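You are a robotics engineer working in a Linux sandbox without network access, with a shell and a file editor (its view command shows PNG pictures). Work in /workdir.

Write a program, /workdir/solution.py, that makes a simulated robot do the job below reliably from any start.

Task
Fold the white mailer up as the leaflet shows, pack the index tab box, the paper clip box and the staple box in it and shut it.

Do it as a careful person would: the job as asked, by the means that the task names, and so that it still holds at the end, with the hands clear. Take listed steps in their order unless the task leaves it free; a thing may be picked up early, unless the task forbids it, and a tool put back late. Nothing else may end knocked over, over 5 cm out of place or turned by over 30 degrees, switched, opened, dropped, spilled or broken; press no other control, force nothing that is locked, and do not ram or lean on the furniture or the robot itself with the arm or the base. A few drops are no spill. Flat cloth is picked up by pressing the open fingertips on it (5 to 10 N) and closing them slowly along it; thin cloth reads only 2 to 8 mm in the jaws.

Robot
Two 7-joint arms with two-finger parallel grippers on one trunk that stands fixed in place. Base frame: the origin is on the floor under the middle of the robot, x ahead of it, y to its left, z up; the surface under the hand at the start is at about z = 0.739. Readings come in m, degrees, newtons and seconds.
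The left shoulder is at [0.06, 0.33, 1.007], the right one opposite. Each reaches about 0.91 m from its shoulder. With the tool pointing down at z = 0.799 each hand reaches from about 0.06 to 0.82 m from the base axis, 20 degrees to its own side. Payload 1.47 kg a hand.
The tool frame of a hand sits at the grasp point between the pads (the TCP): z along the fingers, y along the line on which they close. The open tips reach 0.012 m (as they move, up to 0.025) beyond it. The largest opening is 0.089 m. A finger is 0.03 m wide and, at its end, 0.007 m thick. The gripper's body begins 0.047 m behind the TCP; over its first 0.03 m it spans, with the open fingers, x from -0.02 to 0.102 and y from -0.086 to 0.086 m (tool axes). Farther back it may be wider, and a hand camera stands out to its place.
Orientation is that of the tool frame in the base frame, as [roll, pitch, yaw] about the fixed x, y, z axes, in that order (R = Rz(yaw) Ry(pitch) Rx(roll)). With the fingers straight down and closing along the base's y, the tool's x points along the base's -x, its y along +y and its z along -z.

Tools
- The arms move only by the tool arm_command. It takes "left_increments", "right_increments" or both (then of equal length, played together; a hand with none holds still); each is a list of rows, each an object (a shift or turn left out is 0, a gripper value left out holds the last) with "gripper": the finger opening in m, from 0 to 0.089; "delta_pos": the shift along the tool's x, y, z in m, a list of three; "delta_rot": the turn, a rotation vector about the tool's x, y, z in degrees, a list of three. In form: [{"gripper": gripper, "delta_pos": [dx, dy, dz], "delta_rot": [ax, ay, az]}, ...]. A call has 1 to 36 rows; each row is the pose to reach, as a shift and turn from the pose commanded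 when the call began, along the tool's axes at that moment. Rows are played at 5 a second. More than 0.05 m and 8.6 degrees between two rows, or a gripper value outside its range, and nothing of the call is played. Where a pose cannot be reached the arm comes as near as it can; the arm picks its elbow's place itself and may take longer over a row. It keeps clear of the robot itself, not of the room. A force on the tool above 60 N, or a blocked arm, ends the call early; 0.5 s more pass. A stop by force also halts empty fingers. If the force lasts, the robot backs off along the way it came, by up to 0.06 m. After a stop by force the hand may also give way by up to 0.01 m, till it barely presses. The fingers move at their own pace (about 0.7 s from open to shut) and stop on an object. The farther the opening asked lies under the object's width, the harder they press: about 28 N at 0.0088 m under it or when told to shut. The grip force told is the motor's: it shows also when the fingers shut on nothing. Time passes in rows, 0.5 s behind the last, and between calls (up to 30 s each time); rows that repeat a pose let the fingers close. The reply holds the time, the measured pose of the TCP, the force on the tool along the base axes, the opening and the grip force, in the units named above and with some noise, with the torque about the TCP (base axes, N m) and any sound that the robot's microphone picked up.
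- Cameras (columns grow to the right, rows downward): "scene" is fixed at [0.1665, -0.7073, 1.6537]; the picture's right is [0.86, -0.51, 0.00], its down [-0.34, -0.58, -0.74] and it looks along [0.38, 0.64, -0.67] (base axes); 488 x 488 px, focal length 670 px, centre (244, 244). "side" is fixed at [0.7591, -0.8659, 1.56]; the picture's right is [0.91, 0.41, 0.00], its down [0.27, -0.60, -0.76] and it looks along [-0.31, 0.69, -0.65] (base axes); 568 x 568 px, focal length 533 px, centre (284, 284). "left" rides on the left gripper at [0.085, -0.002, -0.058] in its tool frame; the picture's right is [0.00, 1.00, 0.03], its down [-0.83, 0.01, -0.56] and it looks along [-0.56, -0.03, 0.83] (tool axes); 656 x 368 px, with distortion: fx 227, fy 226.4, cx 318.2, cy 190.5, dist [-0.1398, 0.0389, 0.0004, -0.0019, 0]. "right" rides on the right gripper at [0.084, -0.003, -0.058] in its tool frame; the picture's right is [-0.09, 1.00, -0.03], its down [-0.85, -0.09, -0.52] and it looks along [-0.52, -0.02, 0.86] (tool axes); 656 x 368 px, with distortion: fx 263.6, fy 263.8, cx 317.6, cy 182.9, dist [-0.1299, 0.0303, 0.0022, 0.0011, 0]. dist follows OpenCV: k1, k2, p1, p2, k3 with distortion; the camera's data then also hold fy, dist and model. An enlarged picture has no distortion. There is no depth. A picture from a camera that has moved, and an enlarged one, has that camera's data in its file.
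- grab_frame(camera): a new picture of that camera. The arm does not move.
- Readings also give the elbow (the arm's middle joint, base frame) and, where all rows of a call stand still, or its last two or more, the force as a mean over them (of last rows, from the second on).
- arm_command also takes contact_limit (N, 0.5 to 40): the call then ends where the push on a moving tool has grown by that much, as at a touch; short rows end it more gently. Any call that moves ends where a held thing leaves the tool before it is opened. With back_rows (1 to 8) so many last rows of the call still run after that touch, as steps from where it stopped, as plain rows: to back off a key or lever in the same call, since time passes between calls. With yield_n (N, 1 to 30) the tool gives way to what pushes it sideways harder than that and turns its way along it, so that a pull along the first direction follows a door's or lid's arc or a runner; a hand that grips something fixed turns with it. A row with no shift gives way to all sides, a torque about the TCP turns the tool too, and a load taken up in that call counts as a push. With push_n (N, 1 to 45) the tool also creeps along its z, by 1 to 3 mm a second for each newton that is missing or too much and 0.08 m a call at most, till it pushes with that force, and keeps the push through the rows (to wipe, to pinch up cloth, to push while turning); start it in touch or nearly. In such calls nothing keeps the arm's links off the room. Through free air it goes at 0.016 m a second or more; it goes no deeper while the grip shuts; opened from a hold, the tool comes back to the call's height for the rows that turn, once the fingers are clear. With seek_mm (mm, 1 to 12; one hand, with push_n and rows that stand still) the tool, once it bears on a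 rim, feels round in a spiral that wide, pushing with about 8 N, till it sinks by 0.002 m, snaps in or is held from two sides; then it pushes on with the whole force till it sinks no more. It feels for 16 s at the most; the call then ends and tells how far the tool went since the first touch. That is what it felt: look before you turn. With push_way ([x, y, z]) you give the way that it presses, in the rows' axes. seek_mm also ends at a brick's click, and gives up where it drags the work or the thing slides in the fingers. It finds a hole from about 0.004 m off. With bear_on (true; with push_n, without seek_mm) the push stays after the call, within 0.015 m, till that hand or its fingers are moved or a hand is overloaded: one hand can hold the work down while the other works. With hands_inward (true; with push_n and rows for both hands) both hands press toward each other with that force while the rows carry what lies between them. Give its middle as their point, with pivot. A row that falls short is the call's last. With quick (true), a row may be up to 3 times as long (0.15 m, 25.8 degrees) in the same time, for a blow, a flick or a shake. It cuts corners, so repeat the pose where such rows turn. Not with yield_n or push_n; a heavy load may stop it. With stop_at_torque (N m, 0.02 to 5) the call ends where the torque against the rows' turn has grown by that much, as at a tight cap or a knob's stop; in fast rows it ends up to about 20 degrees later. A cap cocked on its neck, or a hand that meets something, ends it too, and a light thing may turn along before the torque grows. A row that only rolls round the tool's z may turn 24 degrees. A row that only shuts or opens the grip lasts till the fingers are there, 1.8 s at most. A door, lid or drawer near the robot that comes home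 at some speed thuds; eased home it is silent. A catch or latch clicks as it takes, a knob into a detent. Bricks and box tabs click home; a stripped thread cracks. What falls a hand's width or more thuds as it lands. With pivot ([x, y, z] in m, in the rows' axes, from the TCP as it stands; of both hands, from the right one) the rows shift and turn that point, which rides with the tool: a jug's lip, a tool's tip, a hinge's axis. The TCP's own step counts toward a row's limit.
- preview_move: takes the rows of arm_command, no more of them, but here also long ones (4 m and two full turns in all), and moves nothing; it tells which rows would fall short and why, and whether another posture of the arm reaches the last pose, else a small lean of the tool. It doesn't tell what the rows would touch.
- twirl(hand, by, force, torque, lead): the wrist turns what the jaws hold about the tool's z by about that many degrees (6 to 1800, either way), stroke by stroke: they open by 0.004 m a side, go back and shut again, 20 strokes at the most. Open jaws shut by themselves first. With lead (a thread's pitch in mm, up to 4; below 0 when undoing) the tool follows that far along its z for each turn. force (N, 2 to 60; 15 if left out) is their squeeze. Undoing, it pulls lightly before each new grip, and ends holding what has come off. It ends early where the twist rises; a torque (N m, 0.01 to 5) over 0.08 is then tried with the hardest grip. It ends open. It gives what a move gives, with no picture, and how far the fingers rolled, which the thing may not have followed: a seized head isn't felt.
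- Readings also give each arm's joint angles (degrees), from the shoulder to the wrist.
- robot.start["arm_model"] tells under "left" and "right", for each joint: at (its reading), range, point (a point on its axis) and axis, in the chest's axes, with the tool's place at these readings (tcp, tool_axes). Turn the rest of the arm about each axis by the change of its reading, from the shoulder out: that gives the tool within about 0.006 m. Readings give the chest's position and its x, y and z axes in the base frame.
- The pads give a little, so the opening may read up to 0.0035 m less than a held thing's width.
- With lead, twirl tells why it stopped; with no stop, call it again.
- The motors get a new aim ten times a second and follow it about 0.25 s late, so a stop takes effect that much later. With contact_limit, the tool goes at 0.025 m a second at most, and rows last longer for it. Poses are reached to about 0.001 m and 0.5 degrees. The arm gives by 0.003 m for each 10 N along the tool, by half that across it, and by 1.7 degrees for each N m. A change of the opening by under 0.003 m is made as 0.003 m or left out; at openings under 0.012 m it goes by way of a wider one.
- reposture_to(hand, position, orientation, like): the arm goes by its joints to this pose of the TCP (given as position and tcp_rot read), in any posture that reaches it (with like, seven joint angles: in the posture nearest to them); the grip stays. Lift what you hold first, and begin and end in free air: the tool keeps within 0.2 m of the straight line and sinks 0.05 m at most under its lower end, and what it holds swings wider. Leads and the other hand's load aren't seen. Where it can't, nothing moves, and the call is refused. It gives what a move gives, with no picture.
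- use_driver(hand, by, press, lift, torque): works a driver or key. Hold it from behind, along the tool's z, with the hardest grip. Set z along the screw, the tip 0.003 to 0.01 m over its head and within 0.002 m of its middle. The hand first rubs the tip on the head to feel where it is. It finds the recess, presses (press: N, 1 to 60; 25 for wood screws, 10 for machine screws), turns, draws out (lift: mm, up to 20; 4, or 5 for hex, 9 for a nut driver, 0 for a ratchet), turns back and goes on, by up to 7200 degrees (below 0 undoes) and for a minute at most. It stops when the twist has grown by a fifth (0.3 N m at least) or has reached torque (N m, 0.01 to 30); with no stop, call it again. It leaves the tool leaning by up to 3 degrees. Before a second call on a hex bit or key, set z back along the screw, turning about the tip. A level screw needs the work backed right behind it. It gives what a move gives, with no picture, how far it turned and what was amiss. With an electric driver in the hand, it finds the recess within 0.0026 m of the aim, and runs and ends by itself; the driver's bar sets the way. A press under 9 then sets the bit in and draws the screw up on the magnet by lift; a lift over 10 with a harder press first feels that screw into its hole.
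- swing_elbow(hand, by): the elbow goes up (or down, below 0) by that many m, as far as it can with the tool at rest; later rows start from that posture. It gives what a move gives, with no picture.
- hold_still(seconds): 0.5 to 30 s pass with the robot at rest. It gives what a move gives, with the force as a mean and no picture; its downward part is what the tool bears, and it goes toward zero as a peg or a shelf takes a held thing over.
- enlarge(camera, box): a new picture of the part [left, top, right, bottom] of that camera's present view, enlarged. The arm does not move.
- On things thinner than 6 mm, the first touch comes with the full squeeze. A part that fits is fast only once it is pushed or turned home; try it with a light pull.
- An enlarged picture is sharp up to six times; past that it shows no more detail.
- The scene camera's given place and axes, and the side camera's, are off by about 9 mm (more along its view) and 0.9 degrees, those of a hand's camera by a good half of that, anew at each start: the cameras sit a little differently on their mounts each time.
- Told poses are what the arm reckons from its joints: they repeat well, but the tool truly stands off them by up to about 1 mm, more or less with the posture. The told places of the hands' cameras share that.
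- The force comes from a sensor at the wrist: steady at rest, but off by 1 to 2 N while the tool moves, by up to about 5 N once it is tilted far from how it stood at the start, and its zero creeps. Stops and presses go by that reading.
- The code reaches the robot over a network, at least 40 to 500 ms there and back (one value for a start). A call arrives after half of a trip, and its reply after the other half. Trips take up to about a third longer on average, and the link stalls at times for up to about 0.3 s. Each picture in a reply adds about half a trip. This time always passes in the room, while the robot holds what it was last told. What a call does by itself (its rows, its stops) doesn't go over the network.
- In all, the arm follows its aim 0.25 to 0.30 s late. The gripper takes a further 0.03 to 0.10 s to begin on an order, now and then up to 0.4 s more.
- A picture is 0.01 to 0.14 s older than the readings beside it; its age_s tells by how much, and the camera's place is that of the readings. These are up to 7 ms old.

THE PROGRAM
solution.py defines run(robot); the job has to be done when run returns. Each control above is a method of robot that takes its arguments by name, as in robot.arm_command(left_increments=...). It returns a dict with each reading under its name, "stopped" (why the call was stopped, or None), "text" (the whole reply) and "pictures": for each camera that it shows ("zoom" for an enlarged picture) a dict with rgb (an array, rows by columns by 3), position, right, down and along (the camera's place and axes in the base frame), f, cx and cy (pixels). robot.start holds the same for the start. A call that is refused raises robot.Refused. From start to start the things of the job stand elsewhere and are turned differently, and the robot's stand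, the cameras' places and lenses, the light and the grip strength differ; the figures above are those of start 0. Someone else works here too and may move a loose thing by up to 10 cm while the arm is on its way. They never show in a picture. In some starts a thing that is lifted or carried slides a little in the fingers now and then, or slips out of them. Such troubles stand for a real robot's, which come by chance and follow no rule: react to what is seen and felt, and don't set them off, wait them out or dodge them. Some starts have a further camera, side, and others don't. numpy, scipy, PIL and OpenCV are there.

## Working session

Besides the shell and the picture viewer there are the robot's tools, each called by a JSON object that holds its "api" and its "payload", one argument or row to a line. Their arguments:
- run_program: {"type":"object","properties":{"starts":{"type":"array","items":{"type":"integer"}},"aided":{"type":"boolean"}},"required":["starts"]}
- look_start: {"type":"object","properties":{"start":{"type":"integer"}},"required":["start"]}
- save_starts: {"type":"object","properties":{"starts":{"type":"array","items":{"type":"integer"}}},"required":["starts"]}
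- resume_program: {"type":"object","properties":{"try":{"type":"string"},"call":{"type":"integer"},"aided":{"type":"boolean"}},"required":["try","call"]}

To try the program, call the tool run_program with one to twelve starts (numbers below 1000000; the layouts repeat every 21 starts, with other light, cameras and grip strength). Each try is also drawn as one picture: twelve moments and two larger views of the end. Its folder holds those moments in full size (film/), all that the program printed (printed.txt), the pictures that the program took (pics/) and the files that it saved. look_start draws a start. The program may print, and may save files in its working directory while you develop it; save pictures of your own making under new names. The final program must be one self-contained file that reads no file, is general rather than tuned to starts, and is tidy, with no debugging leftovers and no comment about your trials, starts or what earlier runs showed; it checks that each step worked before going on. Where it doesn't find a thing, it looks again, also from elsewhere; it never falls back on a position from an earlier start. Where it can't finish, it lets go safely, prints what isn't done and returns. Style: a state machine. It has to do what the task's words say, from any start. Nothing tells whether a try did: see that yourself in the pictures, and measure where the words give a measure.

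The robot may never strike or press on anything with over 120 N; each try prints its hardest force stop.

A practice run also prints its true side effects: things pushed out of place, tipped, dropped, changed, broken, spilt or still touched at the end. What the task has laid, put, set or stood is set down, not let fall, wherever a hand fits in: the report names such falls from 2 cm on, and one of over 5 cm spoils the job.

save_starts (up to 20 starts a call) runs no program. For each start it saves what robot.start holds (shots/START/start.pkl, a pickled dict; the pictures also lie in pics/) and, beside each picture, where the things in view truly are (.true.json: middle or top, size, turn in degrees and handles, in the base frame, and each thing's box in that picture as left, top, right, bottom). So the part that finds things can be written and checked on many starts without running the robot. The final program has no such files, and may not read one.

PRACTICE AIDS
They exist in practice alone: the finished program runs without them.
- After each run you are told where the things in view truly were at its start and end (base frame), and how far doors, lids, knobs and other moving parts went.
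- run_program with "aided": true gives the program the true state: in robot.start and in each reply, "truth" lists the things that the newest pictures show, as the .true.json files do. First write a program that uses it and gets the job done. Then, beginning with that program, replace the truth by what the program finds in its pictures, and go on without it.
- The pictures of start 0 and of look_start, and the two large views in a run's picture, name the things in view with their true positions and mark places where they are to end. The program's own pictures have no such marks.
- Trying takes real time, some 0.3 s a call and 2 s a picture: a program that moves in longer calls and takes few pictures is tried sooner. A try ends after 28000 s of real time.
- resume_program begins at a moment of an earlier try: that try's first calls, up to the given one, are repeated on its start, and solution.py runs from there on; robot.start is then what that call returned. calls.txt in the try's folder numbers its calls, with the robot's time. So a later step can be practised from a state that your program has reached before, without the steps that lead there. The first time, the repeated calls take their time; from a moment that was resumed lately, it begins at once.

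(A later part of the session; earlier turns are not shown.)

```bash
cd /workdir && ls && wc -l src/*.py
```

```text
__pycache__
dev
pics
runs
shots
solution.py
src
start0
  305 src/a_base.py
  182 src/c_model.py
  301 src/d_vision.py
   80 src/e_scene.py
  363 src/f_fold.py
  209 src/g_pack.py
  106 src/h_lid.py
   34 src/i_run.py
 1580 total
```

```bash
cd /workdir && cat src/a_base.py src/c_model.py
```

```text
"""Fold the white mailer up, pack the three small boxes in it and shut it.

Lengths are in metres, angles in degrees, forces in newtons. The mailer frame has its origin on
the desk under the middle of the base panel, y towards the lid and z up. The work is done with
the lid towards the robot, so that the left hand serves side +1 (+x) and the right hand side -1.
"""
from collections import namedtuple
from copy import copy
from functools import partial
from itertools import product, takewhile

import cv2
import numpy as np
from scipy.ndimage import binary_fill_holes
from scipy.spatial import ConvexHull
from scipy.spatial.transform import Rotation

X, Y, UP = np.eye(3)
SIDES = (1, -1)
Pose = namedtuple('Pose', 'p R g')      # place and axes of the TCP, finger opening


class Failure(Exception):
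    """A step did not work."""


# ---------------------------------------------------------------- geometry

def sin(a):
    return np.sin(np.radians(a))


def cos(a):
    return np.cos(np.radians(a))


def bearing(v):
    return np.degrees(np.arctan2(v[1], v[0]))


def wrap(a):
    return (a + 180) % 360 - 180


def norm(v):
    return np.linalg.norm(v, axis=-1)


def unit(v):
    return np.asarray(v, float) / norm(v)[..., None]


def rot(axis, a):
    x, y, z = axis
    K = np.array([[0, -z, y], [z, 0, -x], [-y, x, 0]])
    return np.eye(3) + sin(a) * K + (1 - cos(a)) * K @ K


def from_rotvec(v):
    return Rotation.from_rotvec(v, degrees=True).as_matrix()


def to_rotvec(R):
    return Rotation.from_matrix(R).as_rotvec(degrees=True)


def hand_axes(camera, lean=0, towards=0):
    """Fingers down, camera at one bearing, the wrist leaning towards another."""
    return rot([-sin(towards), cos(towards), 0], lean) @ rot(UP, camera) @ np.diag([1., -1, -1])


def mirror(side, R):
    """Tool axes that are given for side +1, for either side."""
    return R if side > 0 else np.diag([-1., 1, 1]) @ R @ np.diag([1., -1, 1])


# ---------------------------------------------------------------- the robot

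FINGER = np.array([0.0155, 0.0055])     # half width and thickness of a fingertip
WIDEST = 0.089


def tip_length(g):
    """How far the fingertips stand beyond the TCP at this opening."""
    return np.sqrt(0.055 ** 2 - (g / 2 - 0.009) ** 2) - 0.03


def hand_blocks(g):
    """Low and high corners of boxes, in the tool frame, that cover a hand."""
    tip, half = tip_length(g), g / 2
    blocks = [((-0.024, -0.05, -0.08), (0.024, 0.05, -0.045)), ((-0.056, -0.052, -0.3), (0.042, 0.052, -0.077))]
    for side in SIDES:
        for x, y0, y1, z0, z1 in ((0.018, half - 0.002, half + 0.014, tip - 0.04, tip + 0.002),
                                  (0.018, half - 0.008, half + 0.026, tip - 0.062, tip - 0.036),
                                  (0.018, 0, 0.054 + 0.38 * g, -0.08, tip - 0.056)):
            y0, y1 = sorted((side * y0, side * y1))
            blocks.append(((-x, y0, z0), (x, y1, z1)))
    return np.array(blocks)


class Arm:
    """An arm's model, its latest readings and the pose that it was last told."""
    STIFFNESS = np.array([1800, 1500, 900, 900, 1000, 900, 800.])

    def __init__(self, name, start):
        self.name = name
        self.model = start['arm_model'][name]
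        self.chest = np.array(start['chest position'])
        self.shoulder = self.chest + self.model['point'][0]
        self.mount = np.zeros(6)        # how the camera truly sits: shift and turn in its own axes
        self.bearing_on = False
        self.read(start)
        self.aim = self.pose._replace(g=min(max(self.pose.g, 0), WIDEST))
        self.trust = 1

    def read(self, reply):
        R = Rotation.from_euler('xyz', reply[self.name + '_tcp_rot'], degrees=True).as_matrix()
        self.pose = Pose(np.array(reply[self.name + '_position']), R, reply[self.name + '_opening'])
        self.force = np.array(reply[self.name + '_ft_force'])
        self.squeeze = reply[self.name + '_grasp_force']
        self.joints = reply[self.name + '_joint angles']

    def forget_aim(self):
        self.aim = self.pose._replace(g=self.aim.g)
        self.trust = 0

    def settle(self):
        """In free air the measured pose scatters about the commanded one."""
        self.trust = 1 if norm(self.pose.p - self.aim.p) > 0.003 else min(self.trust + 1, 4)
        turn = from_rotvec(to_rotvec(self.pose.R @ self.aim.R.T) / self.trust)
        self.aim = Pose(self.aim.p + (self.pose.p - self.aim.p) / self.trust, turn @ self.aim.R, self.aim.g)

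    def tip(self):
        return self.pose.p + self.pose.R[:, 2] * tip_length(self.pose.g)

    def shifted(self, by, g=None):
        return Pose(self.aim.p + by, self.aim.R, self.aim.g if g is None else g)

    def forward(self, joints):
        """The tool's place, its axes and the Jacobian."""
        R, t, points, axes = np.eye(3), self.chest, [], []
        for point, axis, at, q in zip(self.model['point'], unit(self.model['axis']), self.model['at'], joints):
            points.append(R @ point + t)
            axes.append(R @ axis)
            turn = rot(axis, q - at)
            R, t = R @ turn, t + R @ (point - turn @ point)
        p = R @ self.model['tcp'] + t
        return p, R @ np.transpose(self.model['tool_axes']), np.c_[np.cross(axes, p - points), axes].T

    def posture(self, pose):
        """Joint angles for a pose, with the elbow straight up."""
        way = bearing(pose.p - 0.25 * pose.R[:, 2] - self.shoulder)
        q = np.array([way * self.model['axis'][0][2], 15, 0, 110, 0, 60, 0])
        for _ in range(80):
            p, R, J = self.forward(q)
            J[:, 2] = 0
            miss = np.r_[pose.p - p, np.radians(to_rotvec(pose.R @ R.T))]
            step = np.degrees(J.T @ np.linalg.solve(J @ J.T + 1e-4 * np.eye(6), miss))
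            q += step / max(1, abs(step).max() / 17)
        return wrap(q)

    def strain(self, pose):
        """Distance from shoulder to wrist, and the wrist's roll, that a pose calls for."""
        x, y, z = (pose.p - 0.247 * pose.R[:, 2] - self.shoulder) @ pose.R
        return np.hypot(np.hypot(x, y) - 0.076, z), abs(bearing((x, y)))

    def reaches(self, pose):
        stretch, roll = self.strain(pose)
        return 0.13 < stretch < 0.642 and roll < 150

    def drawn_in(self, pose):
        """The pose, moved towards the shoulder at its height till it is well within reach."""
        while self.strain(pose)[0] > 0.61:
            pose = pose._replace(p=pose.p + 0.01 * unit((self.shoulder - pose.p) * (1, 1, 0)))
        return pose

    def give(self, force):
        """The shift of the aim that makes the tool press with this force."""
        J = self.forward(self.joints)[2][:3]
        return (J / self.STIFFNESS) @ J.T @ force + 0.00026 * np.asarray(force)

    def lean_and_roll(self, pose):
        """Tool axes as a lean and a bearing that never winds the camera past the shoulder."""
        axis = np.cross(-UP, pose.R[:, 2])
        lean = axis / max(norm(axis), 1e-9) * bearing((-pose.R[2, 2], norm(axis)))
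        outwards = bearing(pose.p - 0.2 * pose.R[:, 2] - self.shoulder)
        return np.r_[lean[:2], outwards + wrap(bearing(from_rotvec(-lean) @ pose.R[:, 0]) - outwards)]

    def leg(self, a, b, count):
        """So many poses on the way from a to b."""
        u, v = self.lean_and_roll(a), self.lean_and_roll(b)
        poses = []
        for t in np.arange(1, count + 1) / count:
            w = u + (v - u) * t
            poses.append(Pose(a.p + (b.p - a.p) * t, from_rotvec([w[0], w[1], 0]) @ hand_axes(w[2]), b.g))
        return poses

    def rows_for(self, a, b, step):
        count = int(norm(b.p - a.p) / step) + 1
        while True:
            poses = [a] + self.leg(a, b, count)
            turn = max(norm(to_rotvec(p.R.T @ q.R)) for p, q in zip(poses, poses[1:]))
            if turn < 8.3:
                return count
            count = max(count + 1, int(count * turn / 8.3))


class Hands:
    """Moves both arms through poses in the base frame."""

    def __init__(self, robot):
        self.robot = robot
        self.arms = {1: Arm('left', robot.start), -1: Arm('right', robot.start)}
        self.heard = ''

    def __getitem__(self, side):
        return self.arms[side]

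    def take(self, reply):
        for arm in self.arms.values():
            arm.read(reply)
        self.heard += reply['text'].partition('heard')[2].partition('\n')[0]
        return reply

    def play(self, ways, step=0.03, carrying=False, **limits):
        """Go through the poses of each side's way, in time with each other. True after a touch."""
        length = max(len(way) for way in ways.values())
        ways = {self[side]: list(way) + [way[-1]] * (length - len(way)) for side, way in ways.items()}
        while any(ways.values()):
            rows = {arm: [arm.aim] for arm in ways}
            for goals in zip(*ways.values()):
                count = max(arm.rows_for(rows[arm][-1], goal, step) for arm, goal in zip(ways, goals))
                for arm, goal in zip(ways, goals):
                    rows[arm] += arm.leg(rows[arm][-1], goal, count)
            reply = self.command({arm: way[1:37] for arm, way in rows.items()}, limits)
            done = 37
            if reply['stopped']:
                if 'left the tool' in reply['text']:
                    if carrying:
                        raise Failure('it slipped out of the fingers')
                    done = int(reply['text'].split('stopped in row ')[1].split()[0].strip(':'))
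                elif 'contact_limit' in limits:
                    return True
                else:
                    raise Failure('an arm was stopped: %s' % reply['stopped'])
            ways = {arm: way[done:] for arm, way in rows.items()}
        return False

    def command(self, rows, limits):
        increments = {}
        for arm, poses in rows.items():
            p0, R0, _ = arm.aim
            increments[arm.name + '_increments'] = [
                dict(delta_pos=((p - p0) @ R0).tolist(), delta_rot=to_rotvec(R0.T @ R).tolist(),
                     gripper=float(np.clip(g, 0, WIDEST))) for p, R, g in poses]
        reply = self.take(self.robot.arm_command(**increments, **limits))
        for arm, poses in rows.items():
            arm.aim, arm.bearing_on = poses[-1], 'bear_on' in limits
            if reply['stopped'] or 'push_n' in limits or 'now the measured' in reply['text']:
                arm.forget_aim()
        return reply

    def go(self, side, *poses, **options):
        return self.play({side: poses}, **options)

    def fly(self, ways, **options):
        """A quick move that ends in free air."""
        self.play(ways, step=0.045, **options)
        for side in ways:
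            self[side].settle()

    def unwind(self, side, pose):
        """Go to a pose high above the desk and take the plain posture there."""
        arm = self[side]
        try:
            self.take(self.robot.reposture_to(
                hand=arm.name, position=pose.p.tolist(), like=arm.posture(pose).tolist(),
                orientation=Rotation.from_matrix(pose.R).as_euler('xyz', degrees=True).tolist()))
            arm.forget_aim()
        except self.robot.Refused:
            pass
        self.fly({side: [pose]})

    def bear_down(self, side, force):
        """Press down from where the hand is, and go on pressing."""
        arm = self[side]
        way = unit(arm.give(-UP)) @ arm.aim.R
        self.go(side, *[arm.aim] * 6, push_n=force, push_way=way.tolist(), bear_on=True)

    def lift_off(self, side, height=0.03):
        """Take the load off the hand without dragging, then raise it."""
        arm = self[side]
        unload = arm.give(arm.force)
        self.go(side, arm.shifted(unload), arm.shifted(unload + UP * height))
        arm.settle()

    def look(self, *sides):
        views = []
        for side in sides:
            name = self[side].name
            picture = self.robot.grab_frame(camera=name)['pictures'][name]
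            views.append(View(picture, self[side].mount, [arm.pose for arm in self.arms.values()]))
        return views




# ---------------------------------------------------------------- the things

BOARD = 0.003
SPACING = 0.004                         # between the points that stand for an edge
BOX_SIZES = {'index tab box': (0.090, 0.050, 0.016), 'paper clip box': (0.070, 0.046, 0.017),
             'staple box': (0.066, 0.038, 0.016)}
BOX_HUES = {'index tab box': (-0.3, 0.95), 'paper clip box': (-0.75, -0.65), 'staple box': (0.7, 0)}


def along_edges(corners):
    """Points along a line through the corners, and the line's direction at each."""
    points, ways = [], []
    for a, b in zip(corners, corners[1:]):
        count = max(1, int(norm(b - a) / SPACING))
        points += [a + (b - a) * (i + 0.5) / count for i in range(count)]
        ways += [unit(b - a)] * count
    return np.array(points), np.array(ways)


class Panel:
    """A panel of the flat blank. Its corners, in mm, begin with the two ends of its hinge."""

    def __init__(self, parent, corners):
        corners = np.c_[corners, np.zeros(len(corners))] / 1000
        if np.cross(corners[1] - corners[0], corners[2] - corners[1])[2] < 0:
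            corners = np.roll(corners[::-1], 2, axis=0)
        self.parent, self.corners = parent, corners
        self.hull = ConvexHull(corners[:, :2]).equations
        self.crease = along_edges(corners[:2])
        self.cut = along_edges(np.roll(corners, -1, axis=0))

    def covers(self, points, margin=0):
        return (points[:, :2] @ self.hull[:, :2].T + self.hull[:, 2]).max(axis=1) < margin


def lay_out_blank():
    def across(parent, *half):
        other = [(-x, y) for x, y in half]
        return Panel(parent, other[:1] + list(half) + other[:0:-1])

    panels = {'base': across(None, (93, -54), (93, 54)),
              'front': across('base', (90.5, -54), (90.5, -119), (10, -119), (8.7, -113.3), (3, -109)),
              'back': across('base', (90.5, 54), (90.5, 119.5)),
              'lid': across('back', (82.5, 119.5), (82.5, 223.3)),
              'tuck': across('lid', (77, 223.3), (77, 266), (73.5, 275), (68.5, 279.7), (60, 283))}
    for side in SIDES:
        ear = np.array([(90.5, 118), (90.5, 56.5), (141, 56.5), (141, 101), (116, 116)])
        for name, parent, corners in (
                ('front ear', 'front', ear * (1, -1)),
                ('back ear', 'back', ear),
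                ('outer', 'base', [(93, 55), (93, -55), (158.5, -55), (158.5, 55)]),
                ('rim', ('outer', side), [(158.5, 52), (158.5, -52), (165, -52), (165, 52)]),
                ('inner', ('rim', side), [(165, 51.5), (165, -51.5), (229.4, -49), (229.4, 49)]),
                ('wing', 'lid', [(82.5, 217), (82.5, 121), (103, 127.5), (119, 138.7), (130.7, 152.7),
                                 (138.3, 165.5), (138.3, 197)])):
            panels[name, side] = Panel(parent, np.array(corners) * (side, 1))
    for name, panel in panels.items():
        for child in panels.values():
            if child.parent == name:
                free = ~child.covers(panel.cut[0], 0.0005)
                panel.cut = panel.cut[0][free], panel.cut[1][free]
    return panels


PANELS = lay_out_blank()


class Thing:
    """Something that stands on a level surface. Its state holds all that pictures can tell."""

    def __init__(self, x, y, z, yaw):
        self.state = dict(x=x, y=y, z=z, yaw=yaw)

    def __getitem__(self, key):
        return self.state[key]

    def altered(self, changes):
        other = copy(self)
        other.state = {**self.state, **changes}
        return other

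    @property
    def origin(self):
        return np.array([self['x'], self['y'], self['z']])

    @property
    def axes(self):
        return rot(UP, self['yaw'])

    def to_base(self, points):
        return self.origin + np.asarray(points) @ self.axes.T

    def to_own(self, points):
        return (points - self.origin) @ self.axes

    def pose(self, point, R, g=0, spot=(0, 0, 0), side=1):
        """The pose that puts a spot, measured from between the fingertips, at one's own point.

        For side -1 it is the mirror image of that pose."""
        tcp = point - R @ (UP * tip_length(g) + spot)
        return Pose(self.to_base(tcp * (side, 1, 1)), self.axes @ mirror(side, R), g)

    def outline(self):
        return self.edges()[0][:, :2]


class Mailer(Thing):
    """Its state also holds each panel's fold angle."""

    def __init__(self, x, y, z, yaw):
        super().__init__(x, y, z, yaw)
        self.state.update(dict.fromkeys(PANELS, 0))

    def frames(self):
        """For each panel, the turn and shift from the flat blank to the base frame."""
        frames = {None: (self.axes, self.origin + UP * BOARD / 2)}
        for name, panel in PANELS.items():
            R, t = frames[panel.parent]
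            turn = rot(panel.crease[1][0], self[name])
            frames[name] = R @ turn, t + R @ (panel.corners[0] - turn @ panel.corners[0])
        return frames

    def edges(self):
        """Points in the middle of the board along all cuts and creases, with direction and normal."""
        frames, parts = self.frames(), []
        for name, panel in PANELS.items():
            R, t = frames[name]
            halfway = unit(R[:, 2] + frames[panel.parent][0][:, 2] * 1.001)
            for (points, ways), normal in (panel.cut, R[:, 2]), (panel.crease, halfway):
                parts.append((points @ R.T + t, ways @ R.T, np.tile(normal, (len(points), 1))))
        return [np.concatenate(column) for column in zip(*parts)]

    def hides(self, points, eye):
        hidden = np.zeros(len(points), bool)
        frames = self.frames()
        for name, panel in PANELS.items():
            R, t = frames[name]
            a, b = (points - t) @ R, (eye - t) @ R
            hidden |= (a[:, 2] * b[2] < 0) & panel.covers(a + (b - a) * a[:, 2:] / (a[:, 2:] - b[2] + 1e-12))
        return hidden

    def sight(self, eye, only=PANELS):
        """Which edge points show, their direction, and the near and far side of the cut face."""
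        points, ways, normals = self.edges()
        counts = [len(line[0]) for panel in PANELS.values() for line in (panel.cut, panel.crease)]
        is_cut = np.repeat([True, False] * len(PANELS), counts)
        wanted = np.repeat([name in only and shows for name in PANELS for shows in (True, self[name] > 40)], counts)
        face = normals * np.sign(np.sum((eye - points) * normals, axis=1))[:, None] * BOARD / 2
        open_cut = is_cut & (np.sum((eye - points) * np.cross(ways, normals), axis=1) > 0)
        near, far = points + face, points + face * np.where(open_cut, -1, 1)[:, None]
        wanted[wanted] = ~self.hides(near[wanted], eye)
        return wanted, ways, near, far


class SmallBox(Thing):
    """Its x axis runs along its length."""

    def __init__(self, name, x, y, z, yaw):
        super().__init__(x, y, z, yaw)
        self.name = name
        self.state.update(scale=1, height=BOX_SIZES[name][2])

    @property
    def size(self):
        return np.r_[np.array(BOX_SIZES[self.name][:2]) * self['scale'], self['height']]

    def edges(self):
        """Points along the twelve edges, with direction and the normals of the two faces."""
        parts = []
        for (way, u, v, count), i, j in product(((X, Y, UP, 14), (Y, X, UP, 9), (UP, X, Y, 3)), SIDES, SIDES):
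            points = np.outer((np.arange(count) + 0.5) / count - 0.5, way) + (i * u + j * v + UP) / 2
            parts.append([self.to_base(points * self.size)]
                         + [np.tile(self.axes @ w, (count, 1)) for w in (way, i * u, j * v)])
        return [np.concatenate(column) for column in zip(*parts)]

    def sight(self, eye):
        """Which edge points make up the outline, their direction, and points just outside them."""
        points, ways, *normals = self.edges()
        first, second = (np.sum((eye - points) * normal, axis=1) > 0 for normal in normals)
        return first ^ second, ways, points, points + sum(normals) * 1e-4
```

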